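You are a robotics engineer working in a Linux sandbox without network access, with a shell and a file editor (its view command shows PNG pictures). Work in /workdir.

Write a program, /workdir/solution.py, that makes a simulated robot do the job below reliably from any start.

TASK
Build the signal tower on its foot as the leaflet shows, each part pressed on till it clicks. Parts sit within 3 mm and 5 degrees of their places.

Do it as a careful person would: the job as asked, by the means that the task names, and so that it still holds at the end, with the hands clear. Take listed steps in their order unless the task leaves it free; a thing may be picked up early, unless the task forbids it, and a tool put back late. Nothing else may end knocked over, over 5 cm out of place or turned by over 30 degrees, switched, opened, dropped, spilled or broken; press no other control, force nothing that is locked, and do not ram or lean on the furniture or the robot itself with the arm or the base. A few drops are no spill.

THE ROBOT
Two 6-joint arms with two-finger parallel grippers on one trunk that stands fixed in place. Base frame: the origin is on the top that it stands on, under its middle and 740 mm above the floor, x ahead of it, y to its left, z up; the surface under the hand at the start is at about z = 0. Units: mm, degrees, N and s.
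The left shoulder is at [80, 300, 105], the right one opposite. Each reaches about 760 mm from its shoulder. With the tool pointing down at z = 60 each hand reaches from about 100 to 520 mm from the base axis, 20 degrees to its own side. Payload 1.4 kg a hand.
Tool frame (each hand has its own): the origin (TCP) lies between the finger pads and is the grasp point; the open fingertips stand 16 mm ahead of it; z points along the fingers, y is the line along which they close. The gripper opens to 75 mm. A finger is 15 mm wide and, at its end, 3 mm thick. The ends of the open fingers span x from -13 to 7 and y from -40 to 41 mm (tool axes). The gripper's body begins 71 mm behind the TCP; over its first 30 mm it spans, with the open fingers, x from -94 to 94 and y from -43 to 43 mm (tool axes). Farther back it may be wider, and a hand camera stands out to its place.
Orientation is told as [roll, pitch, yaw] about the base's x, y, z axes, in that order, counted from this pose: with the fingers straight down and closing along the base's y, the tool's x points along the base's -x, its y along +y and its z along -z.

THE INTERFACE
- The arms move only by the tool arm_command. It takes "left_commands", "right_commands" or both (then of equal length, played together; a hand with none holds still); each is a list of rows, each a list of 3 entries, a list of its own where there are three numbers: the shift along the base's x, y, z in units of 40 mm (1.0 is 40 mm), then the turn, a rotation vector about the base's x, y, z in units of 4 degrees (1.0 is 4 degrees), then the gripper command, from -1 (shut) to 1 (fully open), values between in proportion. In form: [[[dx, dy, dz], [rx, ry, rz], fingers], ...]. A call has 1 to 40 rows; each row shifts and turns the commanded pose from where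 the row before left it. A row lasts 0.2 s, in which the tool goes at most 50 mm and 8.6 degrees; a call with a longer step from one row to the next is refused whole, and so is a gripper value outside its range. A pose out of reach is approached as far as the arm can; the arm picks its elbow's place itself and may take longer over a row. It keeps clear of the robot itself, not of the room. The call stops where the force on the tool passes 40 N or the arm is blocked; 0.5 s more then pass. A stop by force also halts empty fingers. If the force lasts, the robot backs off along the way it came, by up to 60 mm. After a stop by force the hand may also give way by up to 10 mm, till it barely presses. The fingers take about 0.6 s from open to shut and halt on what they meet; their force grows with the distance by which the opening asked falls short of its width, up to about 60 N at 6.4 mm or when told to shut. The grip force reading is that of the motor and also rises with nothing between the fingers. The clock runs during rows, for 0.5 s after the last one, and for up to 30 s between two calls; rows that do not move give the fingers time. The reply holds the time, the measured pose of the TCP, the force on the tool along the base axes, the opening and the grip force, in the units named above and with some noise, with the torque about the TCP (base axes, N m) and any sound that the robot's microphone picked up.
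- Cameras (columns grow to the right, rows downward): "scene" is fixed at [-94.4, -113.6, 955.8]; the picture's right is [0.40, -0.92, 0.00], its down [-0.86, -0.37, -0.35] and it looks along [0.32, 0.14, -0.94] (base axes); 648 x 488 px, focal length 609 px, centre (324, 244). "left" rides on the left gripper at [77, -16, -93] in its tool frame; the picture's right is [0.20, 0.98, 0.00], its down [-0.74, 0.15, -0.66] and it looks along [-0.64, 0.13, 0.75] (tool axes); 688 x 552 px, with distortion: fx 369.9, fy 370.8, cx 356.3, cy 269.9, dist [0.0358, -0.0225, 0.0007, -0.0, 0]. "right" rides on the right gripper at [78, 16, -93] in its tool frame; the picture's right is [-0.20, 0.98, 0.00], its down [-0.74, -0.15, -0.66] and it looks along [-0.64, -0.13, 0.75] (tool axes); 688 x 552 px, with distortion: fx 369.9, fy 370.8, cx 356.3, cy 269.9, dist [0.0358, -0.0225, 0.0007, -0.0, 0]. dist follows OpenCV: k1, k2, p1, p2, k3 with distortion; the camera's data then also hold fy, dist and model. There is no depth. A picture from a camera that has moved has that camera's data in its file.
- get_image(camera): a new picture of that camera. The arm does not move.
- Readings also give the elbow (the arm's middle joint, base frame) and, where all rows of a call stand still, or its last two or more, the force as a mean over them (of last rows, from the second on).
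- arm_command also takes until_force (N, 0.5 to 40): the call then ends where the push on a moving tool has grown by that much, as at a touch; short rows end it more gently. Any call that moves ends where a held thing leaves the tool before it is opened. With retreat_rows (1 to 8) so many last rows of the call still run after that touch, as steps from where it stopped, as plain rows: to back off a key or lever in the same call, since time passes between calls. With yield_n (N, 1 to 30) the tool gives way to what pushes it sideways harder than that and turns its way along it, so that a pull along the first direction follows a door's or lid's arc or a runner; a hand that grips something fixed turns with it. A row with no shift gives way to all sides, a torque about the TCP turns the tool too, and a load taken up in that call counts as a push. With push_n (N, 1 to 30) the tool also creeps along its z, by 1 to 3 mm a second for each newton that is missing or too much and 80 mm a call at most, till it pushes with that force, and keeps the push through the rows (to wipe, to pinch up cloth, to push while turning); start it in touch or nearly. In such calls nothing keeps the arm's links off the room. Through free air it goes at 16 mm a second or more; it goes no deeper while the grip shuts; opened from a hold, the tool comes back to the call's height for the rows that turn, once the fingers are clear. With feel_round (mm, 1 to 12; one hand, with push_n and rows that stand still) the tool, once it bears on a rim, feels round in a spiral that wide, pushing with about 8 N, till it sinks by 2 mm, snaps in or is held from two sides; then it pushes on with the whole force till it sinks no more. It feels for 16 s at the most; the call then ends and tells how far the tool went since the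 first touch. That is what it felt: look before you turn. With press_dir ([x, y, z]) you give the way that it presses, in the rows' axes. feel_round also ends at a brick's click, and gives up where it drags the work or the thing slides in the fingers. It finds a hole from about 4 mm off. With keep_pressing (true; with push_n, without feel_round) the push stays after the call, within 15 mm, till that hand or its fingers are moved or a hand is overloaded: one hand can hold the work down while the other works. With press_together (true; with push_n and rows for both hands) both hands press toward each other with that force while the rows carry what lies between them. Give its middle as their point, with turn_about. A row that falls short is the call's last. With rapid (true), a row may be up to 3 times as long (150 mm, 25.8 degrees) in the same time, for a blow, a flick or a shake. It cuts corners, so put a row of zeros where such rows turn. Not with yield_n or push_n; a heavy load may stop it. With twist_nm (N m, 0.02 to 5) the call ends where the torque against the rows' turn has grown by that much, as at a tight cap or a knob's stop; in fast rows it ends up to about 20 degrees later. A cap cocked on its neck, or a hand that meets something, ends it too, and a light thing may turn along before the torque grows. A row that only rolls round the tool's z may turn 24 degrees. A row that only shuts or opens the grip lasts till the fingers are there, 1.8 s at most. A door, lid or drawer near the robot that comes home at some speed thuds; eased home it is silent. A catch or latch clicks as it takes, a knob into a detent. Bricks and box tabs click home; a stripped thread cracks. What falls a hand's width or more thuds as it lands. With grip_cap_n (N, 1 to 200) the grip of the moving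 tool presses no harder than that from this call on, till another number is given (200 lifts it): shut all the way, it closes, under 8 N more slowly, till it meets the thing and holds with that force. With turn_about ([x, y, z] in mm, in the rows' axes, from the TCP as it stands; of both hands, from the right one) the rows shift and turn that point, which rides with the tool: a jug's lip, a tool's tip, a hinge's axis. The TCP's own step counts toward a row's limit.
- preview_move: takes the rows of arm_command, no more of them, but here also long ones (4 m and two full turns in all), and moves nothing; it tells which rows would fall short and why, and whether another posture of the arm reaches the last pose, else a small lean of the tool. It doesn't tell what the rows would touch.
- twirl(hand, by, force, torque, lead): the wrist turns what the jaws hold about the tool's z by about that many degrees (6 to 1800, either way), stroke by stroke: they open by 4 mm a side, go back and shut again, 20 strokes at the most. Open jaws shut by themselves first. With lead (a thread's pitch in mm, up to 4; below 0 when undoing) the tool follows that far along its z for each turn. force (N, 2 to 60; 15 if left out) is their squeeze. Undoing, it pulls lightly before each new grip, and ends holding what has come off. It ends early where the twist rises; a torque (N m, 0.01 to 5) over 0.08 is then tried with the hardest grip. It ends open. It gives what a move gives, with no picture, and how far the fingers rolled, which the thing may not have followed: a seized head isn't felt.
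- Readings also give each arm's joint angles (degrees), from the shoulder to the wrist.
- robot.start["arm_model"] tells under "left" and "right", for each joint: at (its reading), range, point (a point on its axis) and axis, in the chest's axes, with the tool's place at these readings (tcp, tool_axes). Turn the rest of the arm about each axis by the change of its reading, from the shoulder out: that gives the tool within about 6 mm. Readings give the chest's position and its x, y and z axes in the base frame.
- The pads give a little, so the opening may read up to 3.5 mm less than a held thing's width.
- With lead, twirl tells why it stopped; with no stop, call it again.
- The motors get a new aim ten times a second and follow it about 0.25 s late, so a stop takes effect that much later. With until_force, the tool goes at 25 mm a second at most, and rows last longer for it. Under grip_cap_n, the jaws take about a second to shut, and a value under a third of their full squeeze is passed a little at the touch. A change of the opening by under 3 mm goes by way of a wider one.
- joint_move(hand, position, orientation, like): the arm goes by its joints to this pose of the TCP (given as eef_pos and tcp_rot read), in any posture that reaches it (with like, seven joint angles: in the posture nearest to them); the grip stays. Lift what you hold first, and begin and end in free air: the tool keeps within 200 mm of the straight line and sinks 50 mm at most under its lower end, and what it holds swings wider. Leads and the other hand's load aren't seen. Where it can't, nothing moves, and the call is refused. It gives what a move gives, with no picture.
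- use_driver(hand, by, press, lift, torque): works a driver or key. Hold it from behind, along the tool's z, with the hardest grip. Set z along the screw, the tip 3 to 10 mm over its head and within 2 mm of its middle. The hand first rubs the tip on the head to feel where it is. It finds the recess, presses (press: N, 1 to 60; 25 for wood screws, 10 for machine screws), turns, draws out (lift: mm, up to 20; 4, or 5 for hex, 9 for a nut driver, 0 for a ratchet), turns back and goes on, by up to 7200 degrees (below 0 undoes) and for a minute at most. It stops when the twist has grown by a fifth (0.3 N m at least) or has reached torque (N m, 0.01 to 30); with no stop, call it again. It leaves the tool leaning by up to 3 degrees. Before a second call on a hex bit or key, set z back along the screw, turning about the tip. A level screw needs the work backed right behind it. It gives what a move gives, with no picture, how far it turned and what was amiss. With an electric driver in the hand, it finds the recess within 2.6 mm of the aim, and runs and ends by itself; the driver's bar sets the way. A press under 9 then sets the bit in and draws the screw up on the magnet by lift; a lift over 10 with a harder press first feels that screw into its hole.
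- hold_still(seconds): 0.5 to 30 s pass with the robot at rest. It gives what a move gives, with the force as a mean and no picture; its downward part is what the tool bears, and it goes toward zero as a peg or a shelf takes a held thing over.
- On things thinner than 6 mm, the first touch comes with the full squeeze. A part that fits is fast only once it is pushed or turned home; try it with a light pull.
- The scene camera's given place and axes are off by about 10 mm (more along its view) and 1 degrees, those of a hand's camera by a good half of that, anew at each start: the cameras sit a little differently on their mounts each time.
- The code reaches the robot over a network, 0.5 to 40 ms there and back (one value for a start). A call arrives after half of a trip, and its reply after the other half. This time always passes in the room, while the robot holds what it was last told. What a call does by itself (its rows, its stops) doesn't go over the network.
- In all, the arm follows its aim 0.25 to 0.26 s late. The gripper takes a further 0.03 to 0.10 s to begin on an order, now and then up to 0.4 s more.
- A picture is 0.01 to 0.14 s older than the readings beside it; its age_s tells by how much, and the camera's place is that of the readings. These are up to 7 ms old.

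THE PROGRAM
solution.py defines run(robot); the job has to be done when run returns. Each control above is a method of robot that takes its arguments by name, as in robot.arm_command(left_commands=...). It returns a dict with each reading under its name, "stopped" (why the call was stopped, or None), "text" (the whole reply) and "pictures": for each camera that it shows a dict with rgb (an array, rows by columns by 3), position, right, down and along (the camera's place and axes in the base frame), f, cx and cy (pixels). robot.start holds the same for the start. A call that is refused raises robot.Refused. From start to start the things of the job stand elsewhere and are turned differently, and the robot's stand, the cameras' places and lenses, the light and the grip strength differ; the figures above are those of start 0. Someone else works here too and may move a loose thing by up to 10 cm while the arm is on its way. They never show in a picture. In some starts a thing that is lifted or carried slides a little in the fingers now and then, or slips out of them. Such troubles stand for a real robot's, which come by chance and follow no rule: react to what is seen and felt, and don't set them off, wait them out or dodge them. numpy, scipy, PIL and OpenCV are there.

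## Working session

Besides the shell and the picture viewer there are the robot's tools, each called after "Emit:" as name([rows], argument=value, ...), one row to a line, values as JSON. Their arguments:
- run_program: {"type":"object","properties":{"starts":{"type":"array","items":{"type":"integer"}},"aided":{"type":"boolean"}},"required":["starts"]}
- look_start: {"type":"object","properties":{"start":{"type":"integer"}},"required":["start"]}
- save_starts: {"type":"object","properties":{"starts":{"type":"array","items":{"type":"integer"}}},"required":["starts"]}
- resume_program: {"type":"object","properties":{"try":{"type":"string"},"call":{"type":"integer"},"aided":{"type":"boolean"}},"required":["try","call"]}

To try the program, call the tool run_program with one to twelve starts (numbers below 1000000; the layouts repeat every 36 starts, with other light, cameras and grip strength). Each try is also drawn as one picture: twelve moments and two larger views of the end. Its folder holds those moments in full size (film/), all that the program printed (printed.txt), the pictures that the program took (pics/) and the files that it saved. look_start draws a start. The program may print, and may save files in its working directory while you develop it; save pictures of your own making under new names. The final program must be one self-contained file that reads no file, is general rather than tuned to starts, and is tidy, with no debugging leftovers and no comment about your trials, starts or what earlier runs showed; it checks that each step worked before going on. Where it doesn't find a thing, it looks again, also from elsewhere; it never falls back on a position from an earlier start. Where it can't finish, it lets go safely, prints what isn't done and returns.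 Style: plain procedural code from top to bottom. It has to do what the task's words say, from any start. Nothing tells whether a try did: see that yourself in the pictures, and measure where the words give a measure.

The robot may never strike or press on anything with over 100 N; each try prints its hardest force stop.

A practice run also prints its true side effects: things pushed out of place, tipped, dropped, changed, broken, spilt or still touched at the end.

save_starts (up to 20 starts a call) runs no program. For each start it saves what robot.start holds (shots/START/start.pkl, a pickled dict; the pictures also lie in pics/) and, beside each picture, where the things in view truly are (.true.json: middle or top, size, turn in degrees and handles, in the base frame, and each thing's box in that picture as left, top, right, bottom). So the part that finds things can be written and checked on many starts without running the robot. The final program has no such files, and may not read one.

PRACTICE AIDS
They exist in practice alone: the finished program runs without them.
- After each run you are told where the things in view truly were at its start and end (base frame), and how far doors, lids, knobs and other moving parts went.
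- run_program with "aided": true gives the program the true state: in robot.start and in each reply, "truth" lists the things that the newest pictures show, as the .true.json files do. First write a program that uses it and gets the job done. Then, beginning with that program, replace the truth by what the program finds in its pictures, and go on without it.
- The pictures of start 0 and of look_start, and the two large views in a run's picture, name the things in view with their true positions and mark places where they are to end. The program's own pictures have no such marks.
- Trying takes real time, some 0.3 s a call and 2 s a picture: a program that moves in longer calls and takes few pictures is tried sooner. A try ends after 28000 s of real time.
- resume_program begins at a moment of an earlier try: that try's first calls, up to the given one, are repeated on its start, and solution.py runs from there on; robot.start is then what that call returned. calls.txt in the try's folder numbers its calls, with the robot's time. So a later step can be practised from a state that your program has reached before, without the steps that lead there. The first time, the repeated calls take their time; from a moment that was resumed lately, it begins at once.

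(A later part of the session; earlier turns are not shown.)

View /workdir/dev/sheet0.png

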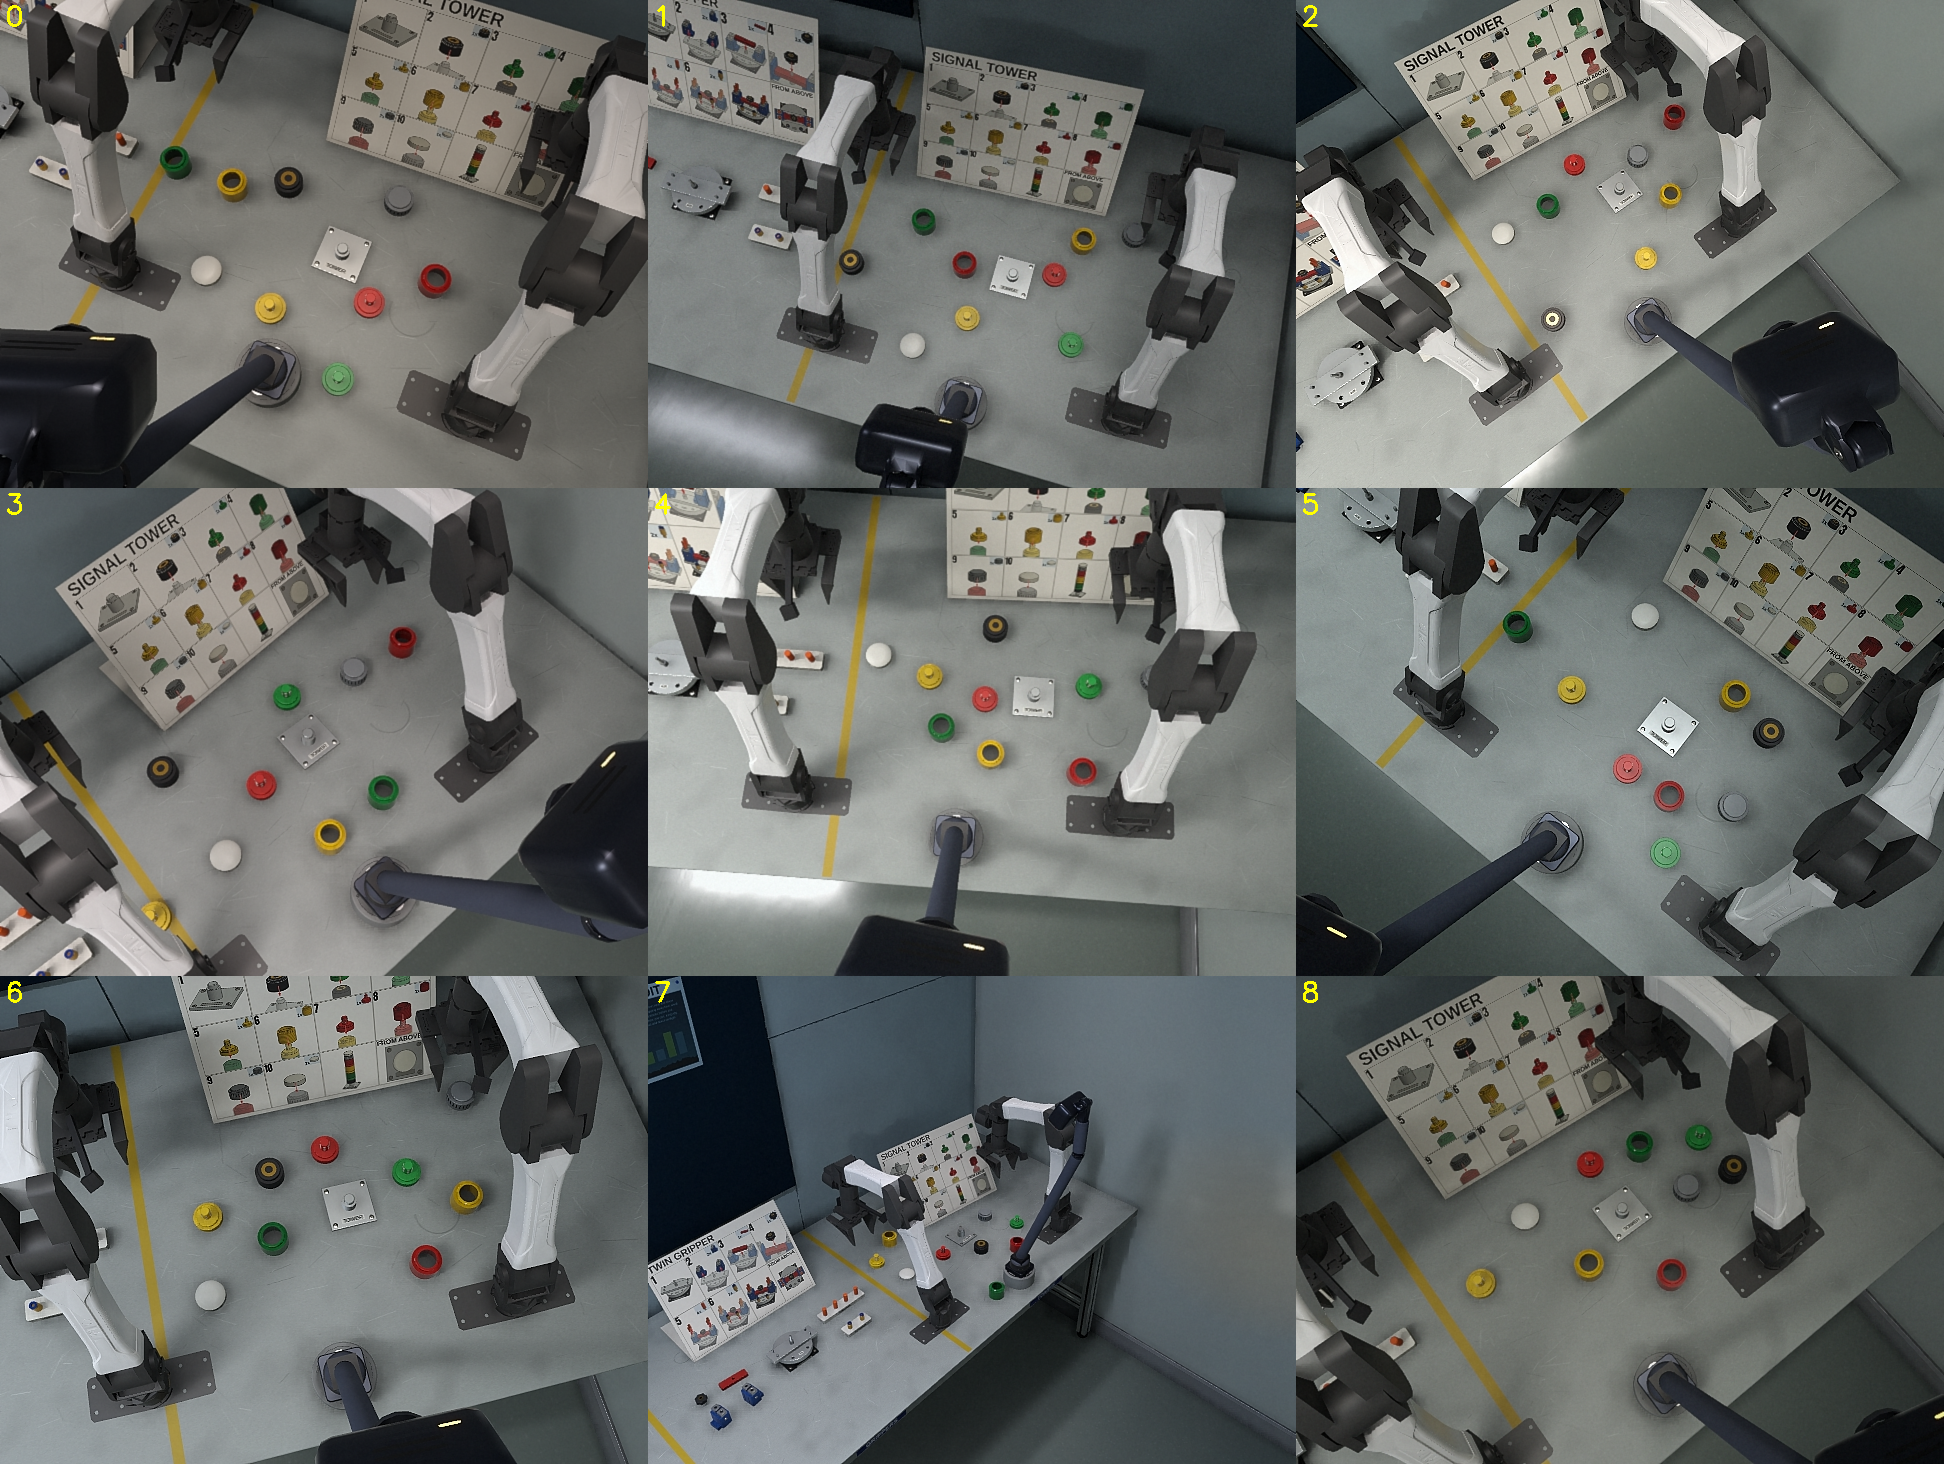

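View /workdir/dev/sheet1.png

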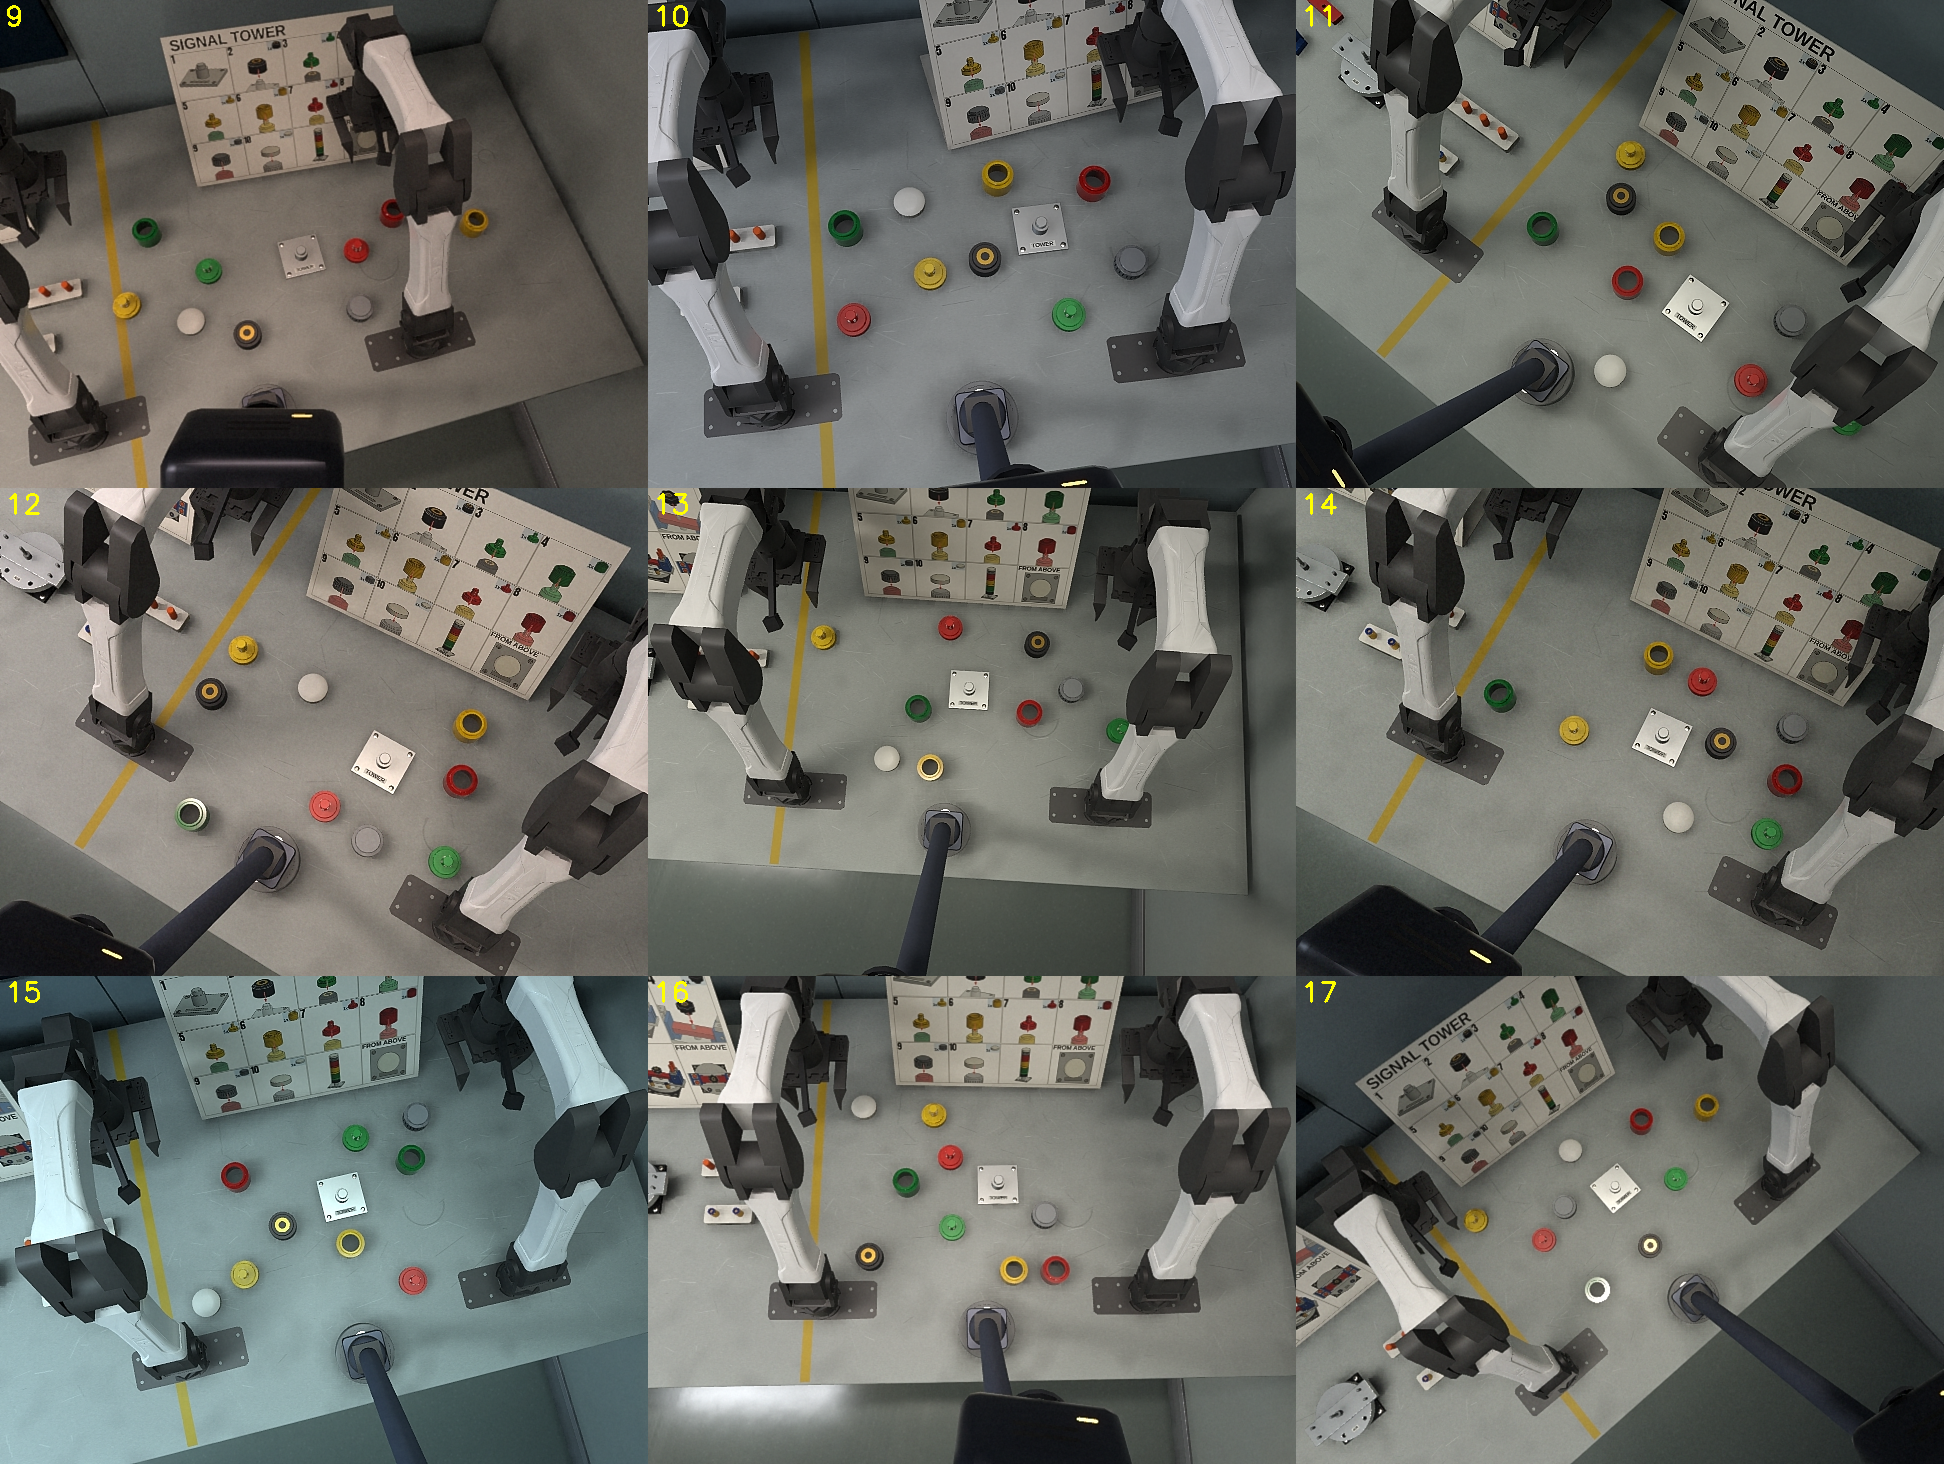

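View /workdir/dev/sheet2.png

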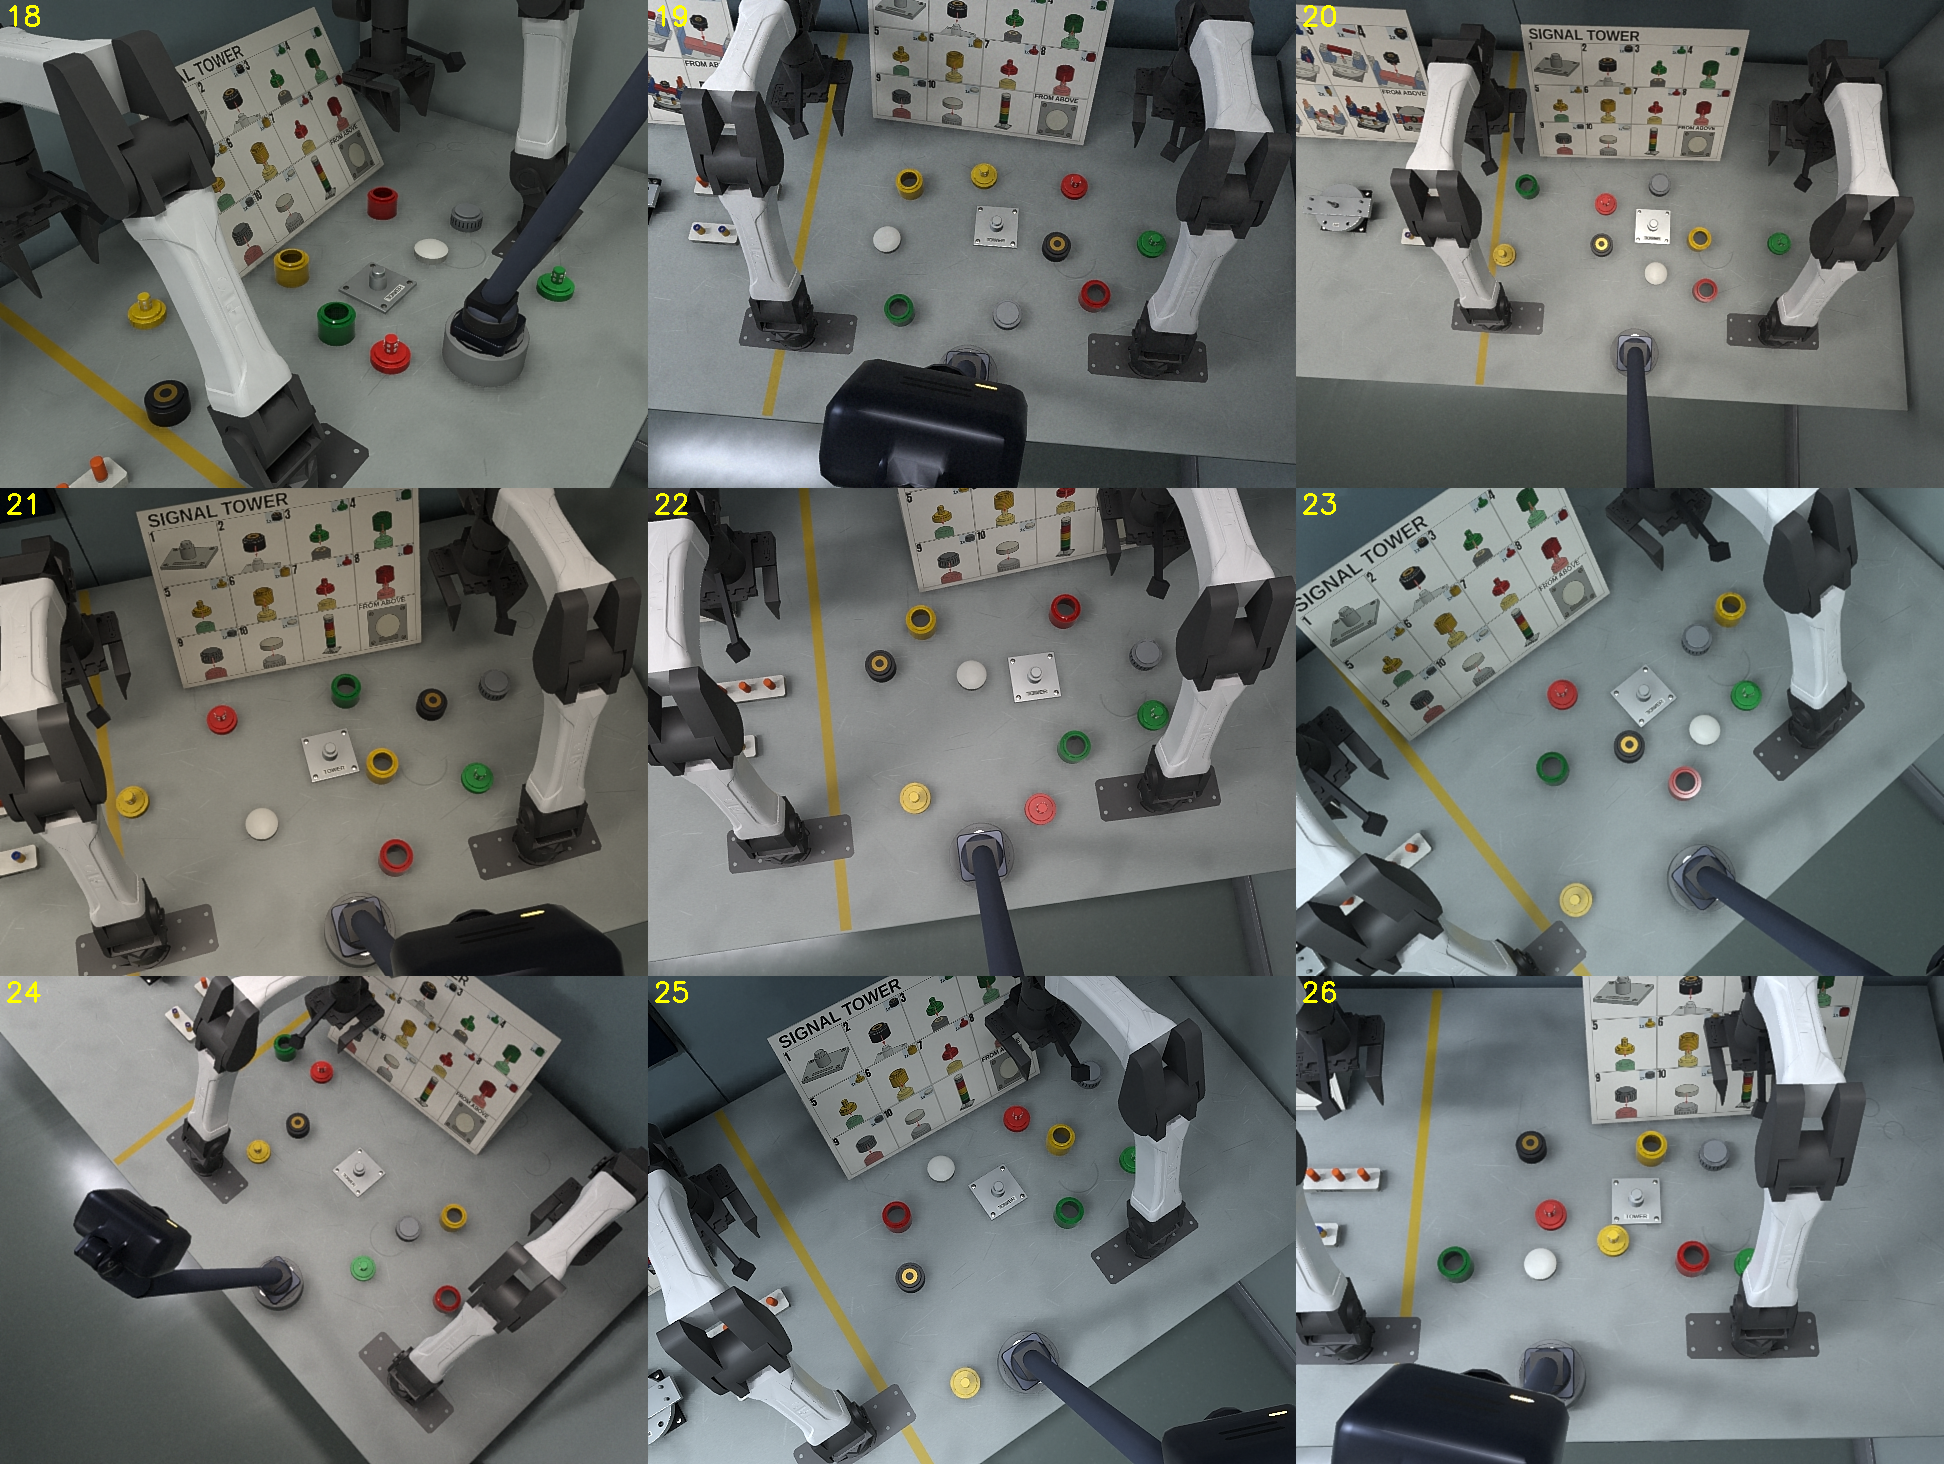

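View /workdir/dev/sheet3.png

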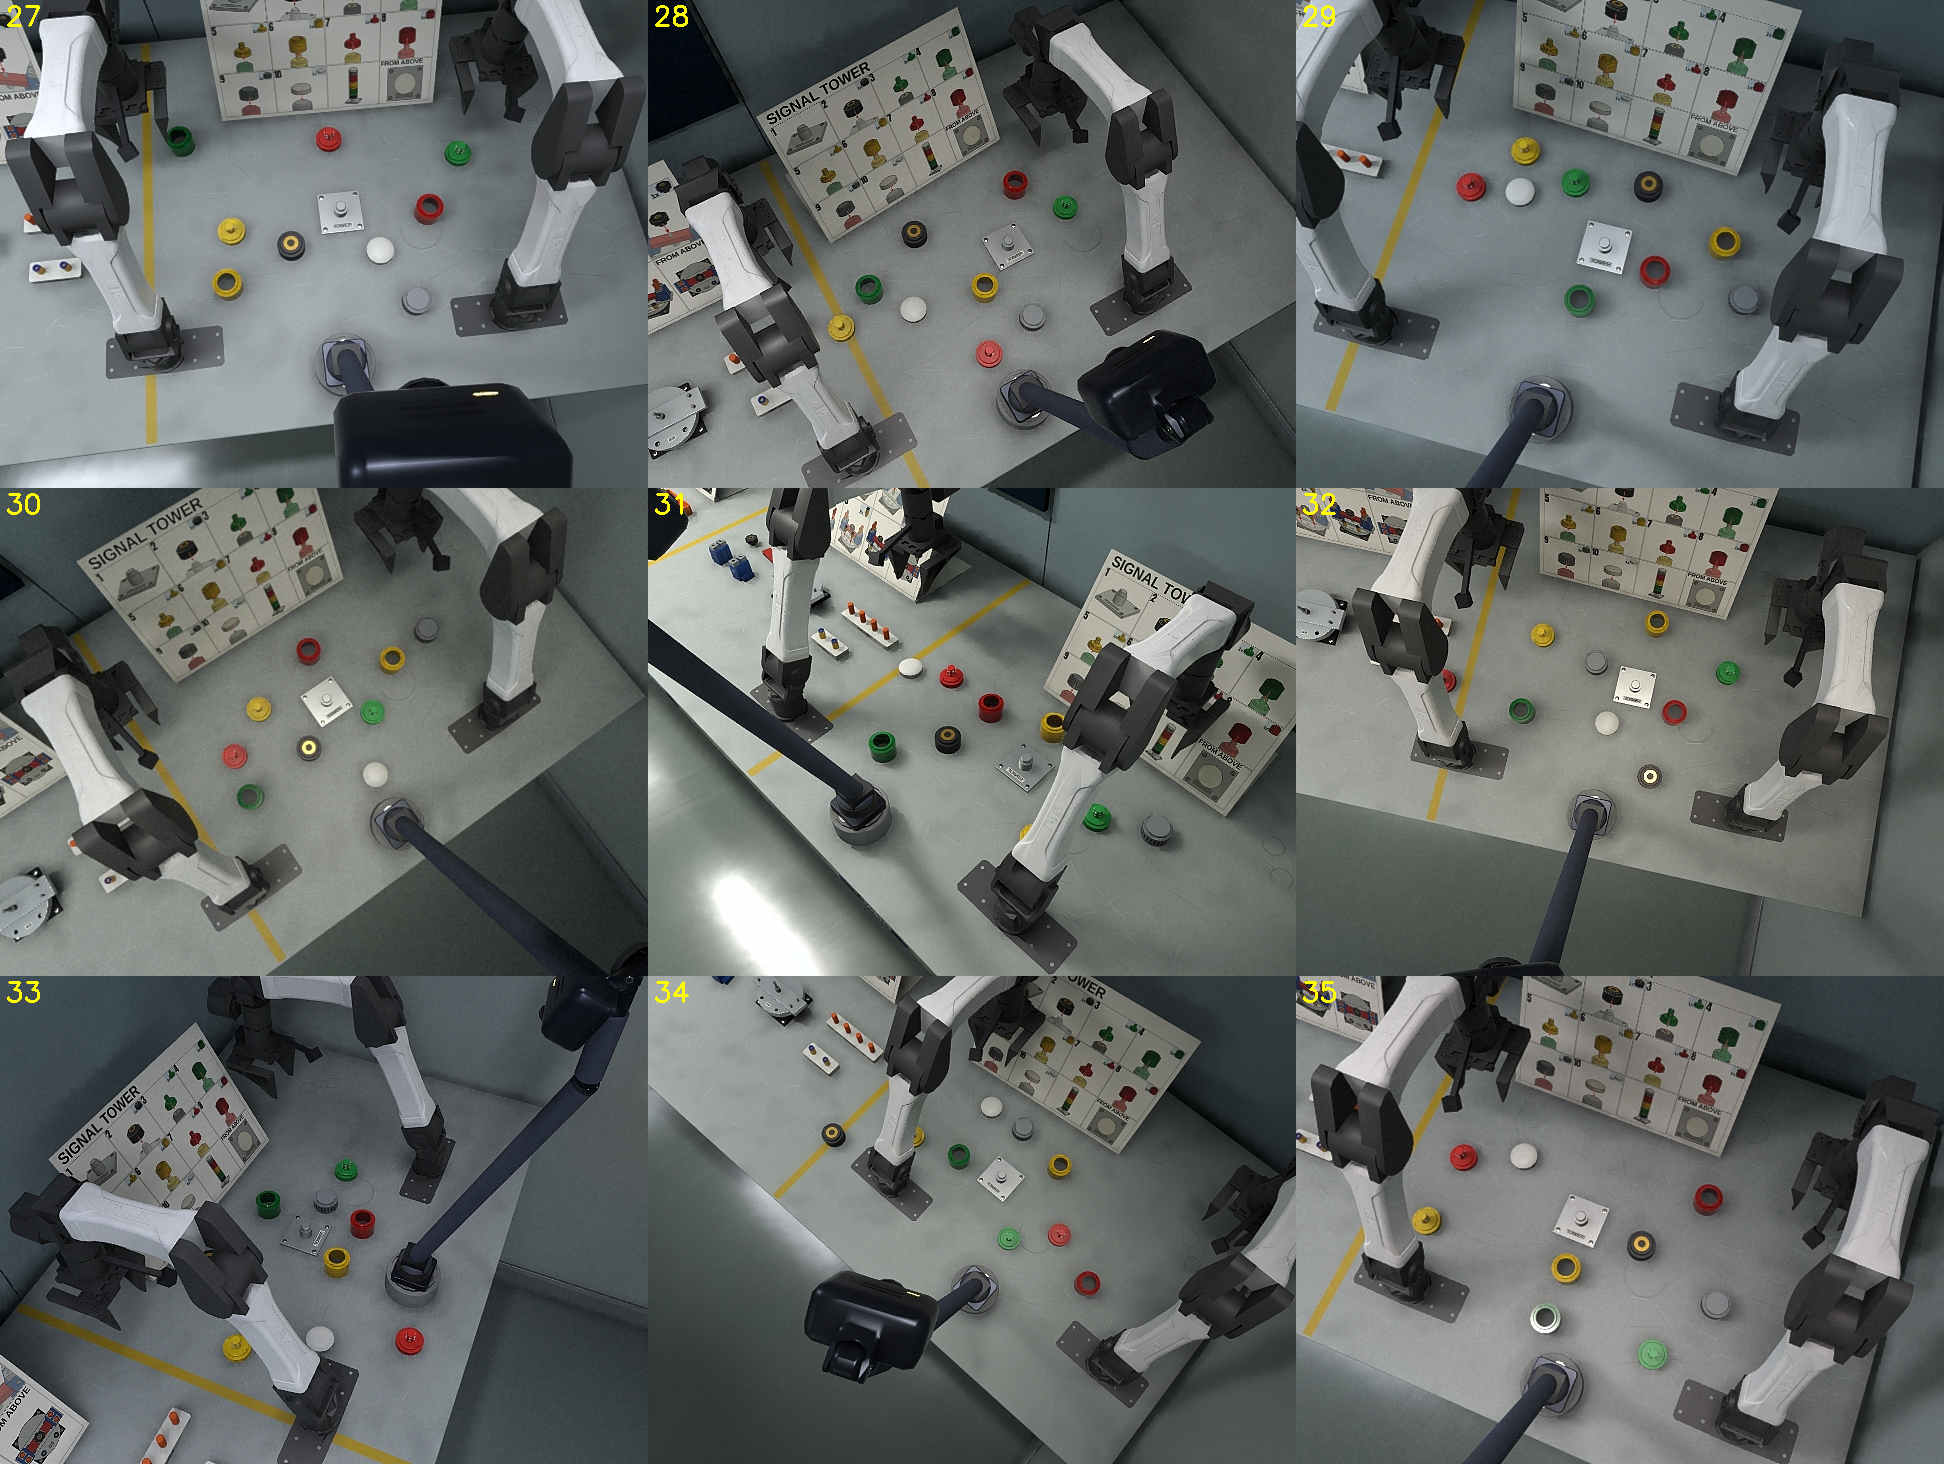

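```bash
cd /workdir; cat > solution.py <<'E'
import numpy as np, time, pickle
from scipy.spatial.transform import Rotation as Ro
D=np.diag([-1.,1,-1])
def rot(rpy): return Ro.from_euler('xyz',rpy,degrees=True).as_matrix()@D
def run(robot):
    S={'r':robot.start}
    print(robot.start.keys())
    print([a for a in dir(robot) if not a.startswith('_')])
    def go(h,p,rpy,g=1):
        r=S['r']
        p0=np.array(r[h+'_eef_pos']); R0=rot(r[h+'_tcp_rot'])
        d=np.array(p)-p0; w=Ro.from_matrix(rot(rpy)@R0.T).as_rotvec(degrees=True)
        n=int(max(np.linalg.norm(d)/30,np.linalg.norm(w)/6,1))+1
        rows=[[list(d/n/40),list(w/n/4),g]]*n
        print(robot.preview_move(**{h+'_commands':rows})['text'])
        t=time.time()
        r=robot.arm_command(**{h+'_commands':rows})
        print('go',h,p,rpy,time.time()-t,list(r['pictures']),r['text'])
        S['r']=r
    print(robot.start['truth'])
    go('right',[330,-280,200],[0,0,0])
    go('right',[330,-60,230],[0,-20,0])
    t=time.time();r=robot.get_image(camera='right');print(time.time()-t,r.keys(),r['text'],r.get('truth'))
    go('right',[380,60,230],[0,-20,0])
    r=robot.get_image(camera='right')
    go('right',[380,-60,120],[0,0,0])
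    r=robot.get_image(camera='right')
    go('right',[290,-30,90],[0,0,30])
    r=robot.get_image(camera='right')
    go('right',[290,-90,70],[0,0,30])
    r=robot.get_image(camera='right')
    r=robot.get_image(camera='scene')
E
```

```text
(no output)
```

Emit:
run_program(starts=[1], aided=true)

```text
start 1: the program ran to its end; ended at 9 s after 18 calls; force stops 0; side effects: none; picture: runs/004_start1/film.png
truly, at the start (base frame, mm): black terminal base middle [217.0, 301.0, 15.0], turned 153.0 degrees; green lamp unit middle [173.0, -179.0, 19.0], turned 8.0 degrees; green lens middle [344.0, 182.0, 19.0], turned -38.0 degrees; yellow lamp unit middle [169.0, 36.0, 19.0], turned -56.0 degrees; yellow lens middle [392.0, -154.0, 19.0], turned -39.0 degrees; red lamp unit middle [307.0, -113.0, 19.0], turned 62.0 degrees; red lens middle [274.0, 72.0, 19.0], turned 35.0 degrees; grey buzzer middle [437.0, -256.0, 14.0], turned -50.0 degrees; white top cap middle [85.0, 126.0, 9.0], turned -93.0 degrees; orange finger pin middle [320.0, 405.0, 24.0], turned -90.0 degrees; orange finger pin middle [320.0, 445.0, 24.0], turned -90.0 degrees; brass air fitting middle [225.0, 462.0, 20.0], turned -90.0 degrees; orange finger pin middle [320.0, 525.0, 24.0], turned -90.0 degrees; brass air fitting middle [225.0, 508.0, 20.0], turned -90.0 degrees; leaflet middle [554.0, 26.0, 133.0], turned -88.0 degrees; leaflet middle [549.0, 670.0, 133.0], turned -90.0 degrees
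truly, at the end (base frame, mm): black terminal base middle [217.0, 301.0, 15.0], turned 153.0 degrees; green lamp unit middle [173.0, -179.0, 19.0], turned 8.0 degrees; green lens middle [344.0, 182.0, 19.0], turned -38.0 degrees; yellow lamp unit middle [169.0, 36.0, 19.0], turned -56.0 degrees; yellow lens middle [392.0, -154.0, 19.0], turned -39.0 degrees; red lamp unit middle [307.0, -113.0, 19.0], turned 62.0 degrees; red lens middle [274.0, 72.0, 19.0], turned 35.0 degrees; grey buzzer middle [437.0, -256.0, 14.0], turned -50.0 degrees; white top cap middle [85.0, 126.0, 9.0], turned -93.0 degrees; orange finger pin middle [320.0, 405.0, 24.0], turned -90.0 degrees; orange finger pin middle [320.0, 445.0, 24.0], turned -90.0 degrees; brass air fitting middle [225.0, 462.0, 20.0], turned -90.0 degrees; orange finger pin middle [320.0, 525.0, 24.0], turned -90.0 degrees; leaflet middle [554.0, 26.0, 133.0], turned -88.0 degrees; brass air fitting middle [225.0, 508.0, 20.0], turned -90.0 degrees; leaflet middle [549.0, 670.0, 133.0], turned -90.0 degrees
: [80.0, -10.0]
chest position: [0.0, 0.1, 104.9]
chest axes: [[1.0, 0.0, 0.0], [0.0, 1.0, 0.0], [0.0, 0.0, 1.0]]
every row is in reach
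go right [380, -60, 120] [0, 0, 0] 1.12408447265625 [] time_s: 5.7
left_eef_pos: [399.1, 297.1, 117.7]
left_tcp_rot: [-0.3, -0.4, 0.2]
left_force: [0.1, 0.1, 0.2]
left_moment: [-0.01, -0.01, 0.0]
left_finger_gap: 74.9
left_grasp_force: 0.1
left_joint angles: [0.3, 24.6, 0.0, 76.2, 78.8, 89.7, 0.5]
left_elbow: [190.0, 299.0, 345.1]
right_eef_pos: [379.9, -62.6, 120.7]
right_tcp_rot: [-0.2, -0.6, -0.5]
right_force: [0.1, 0.0, 0.8]
right_moment: [-0.04, 0.02, -0.05]
right_finger_gap: 74.9
right_grasp_force: 0.0
right_joint angles: [33.3, 39.0, 0.0, 53.1, 87.6, 90.5, 33.8]
right_elbow: [215.0, -198.0, 310.0]
right joints allow a turn about the tool's z of: [80.0, 0.0]
chest position: [0.0, 0.1, 104.9]
chest axes: [[1.0, 0.0, 0.0], [0.0, 1.0, 0.0], [0.0, 0.0, 1.0]]
every row is in reach
go right [290, -30, 90] [0, 0, 30] 1.3697967529296875 [] time_s: 7.5
left_eef_pos: [399.1, 297.1, 117.7]
left_tcp_rot: [-0.3, -0.4, 0.2]
left_force: [-0.7, 1.1, 0.2]
left_moment: [0.0, -0.03, -0.03]
left_finger_gap: 74.9
left_grasp_force: 0.1
left_joint angles: [0.3, 24.6, 0.0, 76.2, 78.8, 89.7, 0.5]
left_elbow: [190.0, 299.0, 345.1]
right_eef_pos: [289.9, -30.9, 88.4]
right_tcp_rot: [-0.2, 0.7, 30.0]
right_force: [2.9, 2.8, 0.9]
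right_moment: [0.01, 0.0, -0.02]
right_finger_gap: 74.9
right_grasp_force: 0.2
right_joint angles: [47.3, 28.7, 0.0, 77.0, 75.0, 89.9, 17.3]
right_elbow: [159.1, -192.0, 337.0]
right joints allow a turn about the tool's z of: [100.0, -140.0]
chest position: [0.0, 0.1, 104.9]
chest axes: [[1.0, 0.0, 0.0], [0.0, 1.0, 0.0], [0.0, 0.0, 1.0]]
every row is in reach
go right [290, -90, 70] [0, 0, 30] 0.8937275409698486 [] time_s: 8.7
left_eef_pos: [399.1, 297.0, 117.7]
left_tcp_rot: [-0.3, -0.4, 0.2]
left_force: [-1.0, 0.4, 0.3]
left_moment: [0.02, -0.04, 0.02]
left_finger_gap: 74.9
left_grasp_force: 0.0
left_joint angles: [0.3, 24.6, 0.0, 76.2, 78.8, 89.7, 0.5]
left_elbow: [190.0, 299.0, 345.1]
right_eef_pos: [289.7, -88.7, 68.9]
right_tcp_rot: [0.0, 0.0, 29.9]
right_force: [4.4, 2.5, 0.4]
right_moment: [-0.04, 0.04, -0.04]
right_finger_gap: 74.9
right_grasp_force: 0.1
right_joint angles: [41.0, 19.2, 0.0, 94.9, 65.9, 90.0, 11.1]
right_elbow: [141.0, -230.1, 353.9]
right joints allow a turn about the tool's z of: [110.0, -130.0]
chest position: [0.0, 0.1, 104.9]
chest axes: [[1.0, 0.0, 0.0], [0.0, 1.0, 0.0], [0.0, 0.0, 1.0]]
```

```bash
cd /workdir; ls -R runs/004_start1 | head -70; head -c 1500 runs/004_start1/printed.txt; grep -v '^left_\|^chest\|^right_' runs/004_start1/printed.txt | cut -c1-600 | tail -30; cat runs/004_start1/calls.txt | cut -c1-200
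```

```text
runs/004_start1:
calls.txt
film
film.png
pics
printed.txt
solution.py

runs/004_start1/film:
00_0s.png
01_0s.png
02_6s.png
03_6s.png
04_6s.png
05_6s.png
06_9s.png
07_9s.png
08_9s.png
09_9s.png
10_9s.png
11_9s.png

runs/004_start1/pics:
000_left.json
000_left.png
000_right.json
000_right.png
000_scene.json
000_scene.png
005_right.json
005_right.png
008_right.json
008_right.png
012_right.json
012_right.png
015_right.json
015_right.png
018_right.json
018_right.png
019_scene.json
019_scene.png
dict_keys(['stopped', 'text', 'time_s', 'left_eef_pos', 'left_tcp_rot', 'left_force', 'left_moment', 'left_finger_gap', 'left_grasp_force', 'left_joint angles', 'left_elbow', 'right_eef_pos', 'right_tcp_rot', 'right_force', 'right_moment', 'right_finger_gap', 'right_grasp_force', 'right_joint angles', 'right_elbow', 'chest position', 'chest axes', 'truth', 'pictures', 'arm_model'])
['Refused', 'start']
[{'name': 'black terminal base', 'centre': [217.0, 301.0, 15.0], 'size': [50.0, 50.0, 29.0], 'yaw': 153.0, 'tilt': 0, 'foot_top_z': [0.0, 29.0]}, {'name': 'green lamp unit', 'centre': [173.0, -179.0, 19.0], 'size': [50.0, 50.0, 38.0], 'yaw': 8.0, 'tilt': 0, 'foot_top_z': [0.0, 38.0]}, {'name': 'green lens', 'centre': [344.0, 182.0, 19.0], 'size': [50.0, 50.0, 37.0], 'yaw': -38.0, 'tilt': 0, 'foot_top_z': [0.0, 37.0]}, {'name': 'yellow lamp unit', 'centre': [169.0, 36.0, 19.0], 'size': [50.0, 50.0, 38.0], 'yaw': -56.0, 'tilt': 0, 'foot_top_z': [0.0, 38.0]}, {'name': 'yellow lens', 'centre': [392.0, -154.0, 19.0], 'size': [50.0, 50.0, 37.0], 'yaw': -39.0, 'tilt': 0, 'foot_top_z': [0.0, 37.0]}, {'name': 'red lamp unit', 'centre': [307.0, -113.0, 19.0], 'size': [50.0, 50.0, 38.0], 'yaw': 62.0, 'tilt': 0, 'foot_top_z': [0.0, 38.0]}, {'name': 'red lens', 'centre': [274.0, 72.0, 19.0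], 'size': [50.0, 50.0, 37.0], 'yaw': 35.0, 'tilt': 0, 'foot_top_z': [0.0, 37.0]}, {'name': 'grey buzzer', 'centre': [437.0, -256.0, 14.0], 'size': [50.0, 50.0, 27.0], 'yaw': -50.0, 'tilt': 0, 'foot_top_z'dict_keys(['stopped', 'text', 'time_s', 'left_eef_pos', 'left_tcp_rot', 'left_force', 'left_moment', 'left_finger_gap', 'left_grasp_force', 'left_joint angles', 'left_elbow', 'right_eef_pos', 'right_tcp_rot', 'right_force', 'right_moment', 'right_finger_gap', 'right_grasp_force', 'right_joint angles', 'right_elbow', 'chest position', 'chest axes', 'truth', 'pictures', 'arm_model'])
['Refused', 'start']
[{'name': 'black terminal base', 'centre': [217.0, 301.0, 15.0], 'size': [50.0, 50.0, 29.0], 'yaw': 153.0, 'tilt': 0, 'foot_top_z': [0.0, 29.0]}, {'name': 'green lamp unit', 'centre': [173.0, -179.0, 19.0], 'size': [50.0, 50.0, 38.0], 'yaw': 8.0, 'tilt': 0, 'foot_top_z': [0.0, 38.0]}, {'name': 'green lens', 'centre': [344.0, 182.0, 19.0], 'size': [50.0, 50.0, 37.0], 'yaw': -38.0, 'tilt': 0, 'foot_top_z': [0.0, 37.0]}, {'name': 'yellow lamp unit', 'centre': [169.0, 36.0, 19.0], 'size': [50.0, 50.0, 38.0], 'yaw': -56.0, 'tilt': 0, 'foot_top_z': [0.0, 38.0]}, {'name': 'yellow lens', 'centre': [39
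right hand would fall short: row 3, 4 (row 3: joint 4 at its end (1 is at the shoulder); short by 18.0 mm and 0.0 degrees; no clear posture reaches the last pose from here; it does with the tool turned by [11.0, -11.0, 0.0] degrees about the base axes)
go right [330, -280, 200] [0, 0, 0] 0.8873083591461182 [] time_s: 1.2
right hand out of reach, approached as far as the arm can: row 3 (row 3: joint 4 at its end (1 is at the shoulder); short by 19.0 mm and 0.0 degrees)
right joints allow a turn about the tool's z of: [120.0, -120.0]
right hand would fall short: row 8 (row 8: joint 4 at its end (1 is at the shoulder); short by 20.0 mm and 1.0 degrees; no clear posture reaches the last pose from here; it does with the tool turned by [14.0, 0.0, 5.0] degrees about the base axes)
go right [330, -60, 230] [0, -20, 0] 1.7210445404052734 [] time_s: 3.4
right hand out of reach, approached as far as the arm can: row 8 (row 8: joint 4 at its end (1 is at the shoulder); short by 31.0 mm and 2.0 degrees)
right joints allow a turn about the tool's z of: [80.0, -10.0]
1.4081950187683105 dict_keys(['stopped', 'text', 'taken', 'truth', 'pictures']) taken [{'name': 'black terminal base', 'centre': [217.0, 301.0, 15.0], 'size': [50.0, 50.0, 29.0], 'yaw': 153.0, 'tilt': 0, 'foot_top_z': [0.0, 29.0]}, {'name': 'green lamp unit', 'centre': [173.0, -179.0, 19.0], 'size': [50.0, 50.0, 38.0], 'yaw': 8.0, 'tilt': 0, 'foot_top_z': [0.0, 38.0]}, {'name': 'green lens', 'centre': [344.0, 182.0, 19.0], 'size': [50.0, 50.0, 37.0], 'yaw': -38.0, 'tilt': 0, 'foot_top_z': [0.0, 37.0]}, {'name': 'yellow lamp unit', 'centre': [169.0, 36.0, 19.0], 'size': [50.0, 50.0, 38.0], 'yaw
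right hand would fall short: row 1, 2, 3, 4, 5, 6 (row 1: joint 4 at its end (1 is at the shoulder); short by 17.0 mm and 0.0 degrees; no clear posture reaches the last pose from here; it does with the tool turned by [10.0, -11.0, 4.0] degrees about the base axes)
go right [380, 60, 230] [0, -20, 0] 0.6946971416473389 [] time_s: 4.2
right hand out of reach, approached as far as the arm can: row 1 (row 1: joint 4 at its end (1 is at the shoulder); short by 17.0 mm and 0.0 degrees)
right joints allow a turn about the tool's z of: [80.0, -10.0]
every row is in reach
go right [380, -60, 120] [0, 0, 0] 1.12408447265625 [] time_s: 5.7
right joints allow a turn about the tool's z of: [80.0, 0.0]
every row is in reach
go right [290, -30, 90] [0, 0, 30] 1.3697967529296875 [] time_s: 7.5
right joints allow a turn about the tool's z of: [100.0, -140.0]
every row is in reach
go right [290, -90, 70] [0, 0, 30] 0.8937275409698486 [] time_s: 8.7
right joints allow a turn about the tool's z of: [110.0, -130.0]
1 0.1 s preview_move
2 1.2 s arm_command
3 1.2 s preview_move
4 3.4 s arm_command
5 3.4 s get_image
6 3.5 s preview_move
7 4.2 s arm_command
8 4.3 s get_image
9 4.3 s preview_move
10 5.7 s arm_command
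11 5.7 s get_image
12 5.8 s preview_move
13 7.5 s arm_command
14 7.5 s get_image
15 7.6 s preview_move
16 8.7 s arm_command
17 8.8 s get_image
18 8.8 s get_image
```

View /workdir/runs/004_start1/film.png

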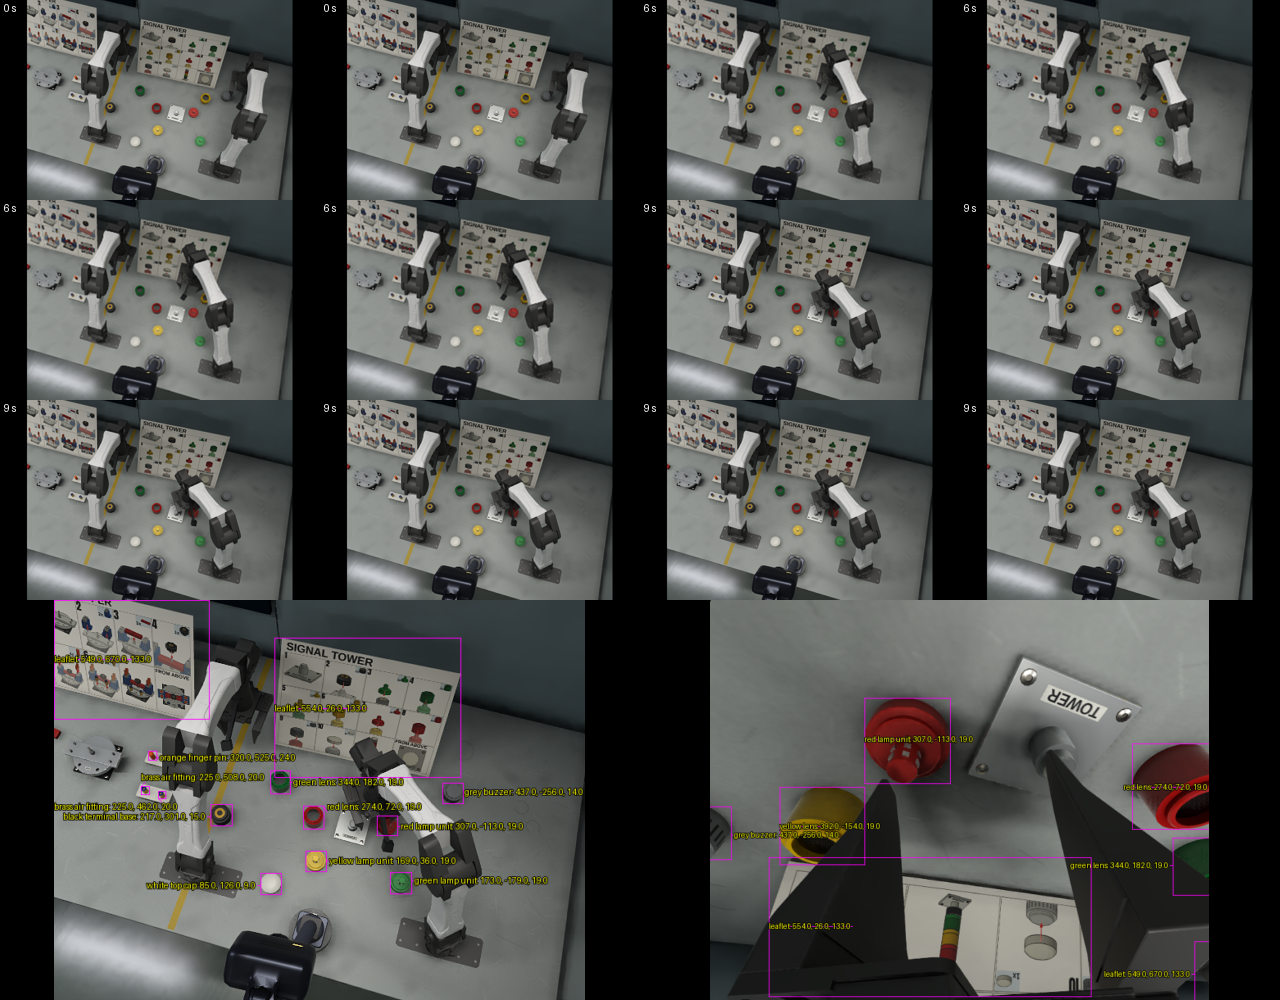

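```bash
cd /workdir; python3 -c "
import cv2,numpy as np
ims=[cv2.imread(f'runs/004_start1/pics/{n:03d}_right.png')[::-1,::-1] for n in (5,12,15,18)]
cv2.imwrite('dev/v.png',cv2.resize(np.vstack([np.hstack(ims[:2]),np.hstack(ims[2:])]),None,fx=1.4,fy=1.4,interpolation=cv2.INTER_CUBIC))"
```

```text
(no output)
```

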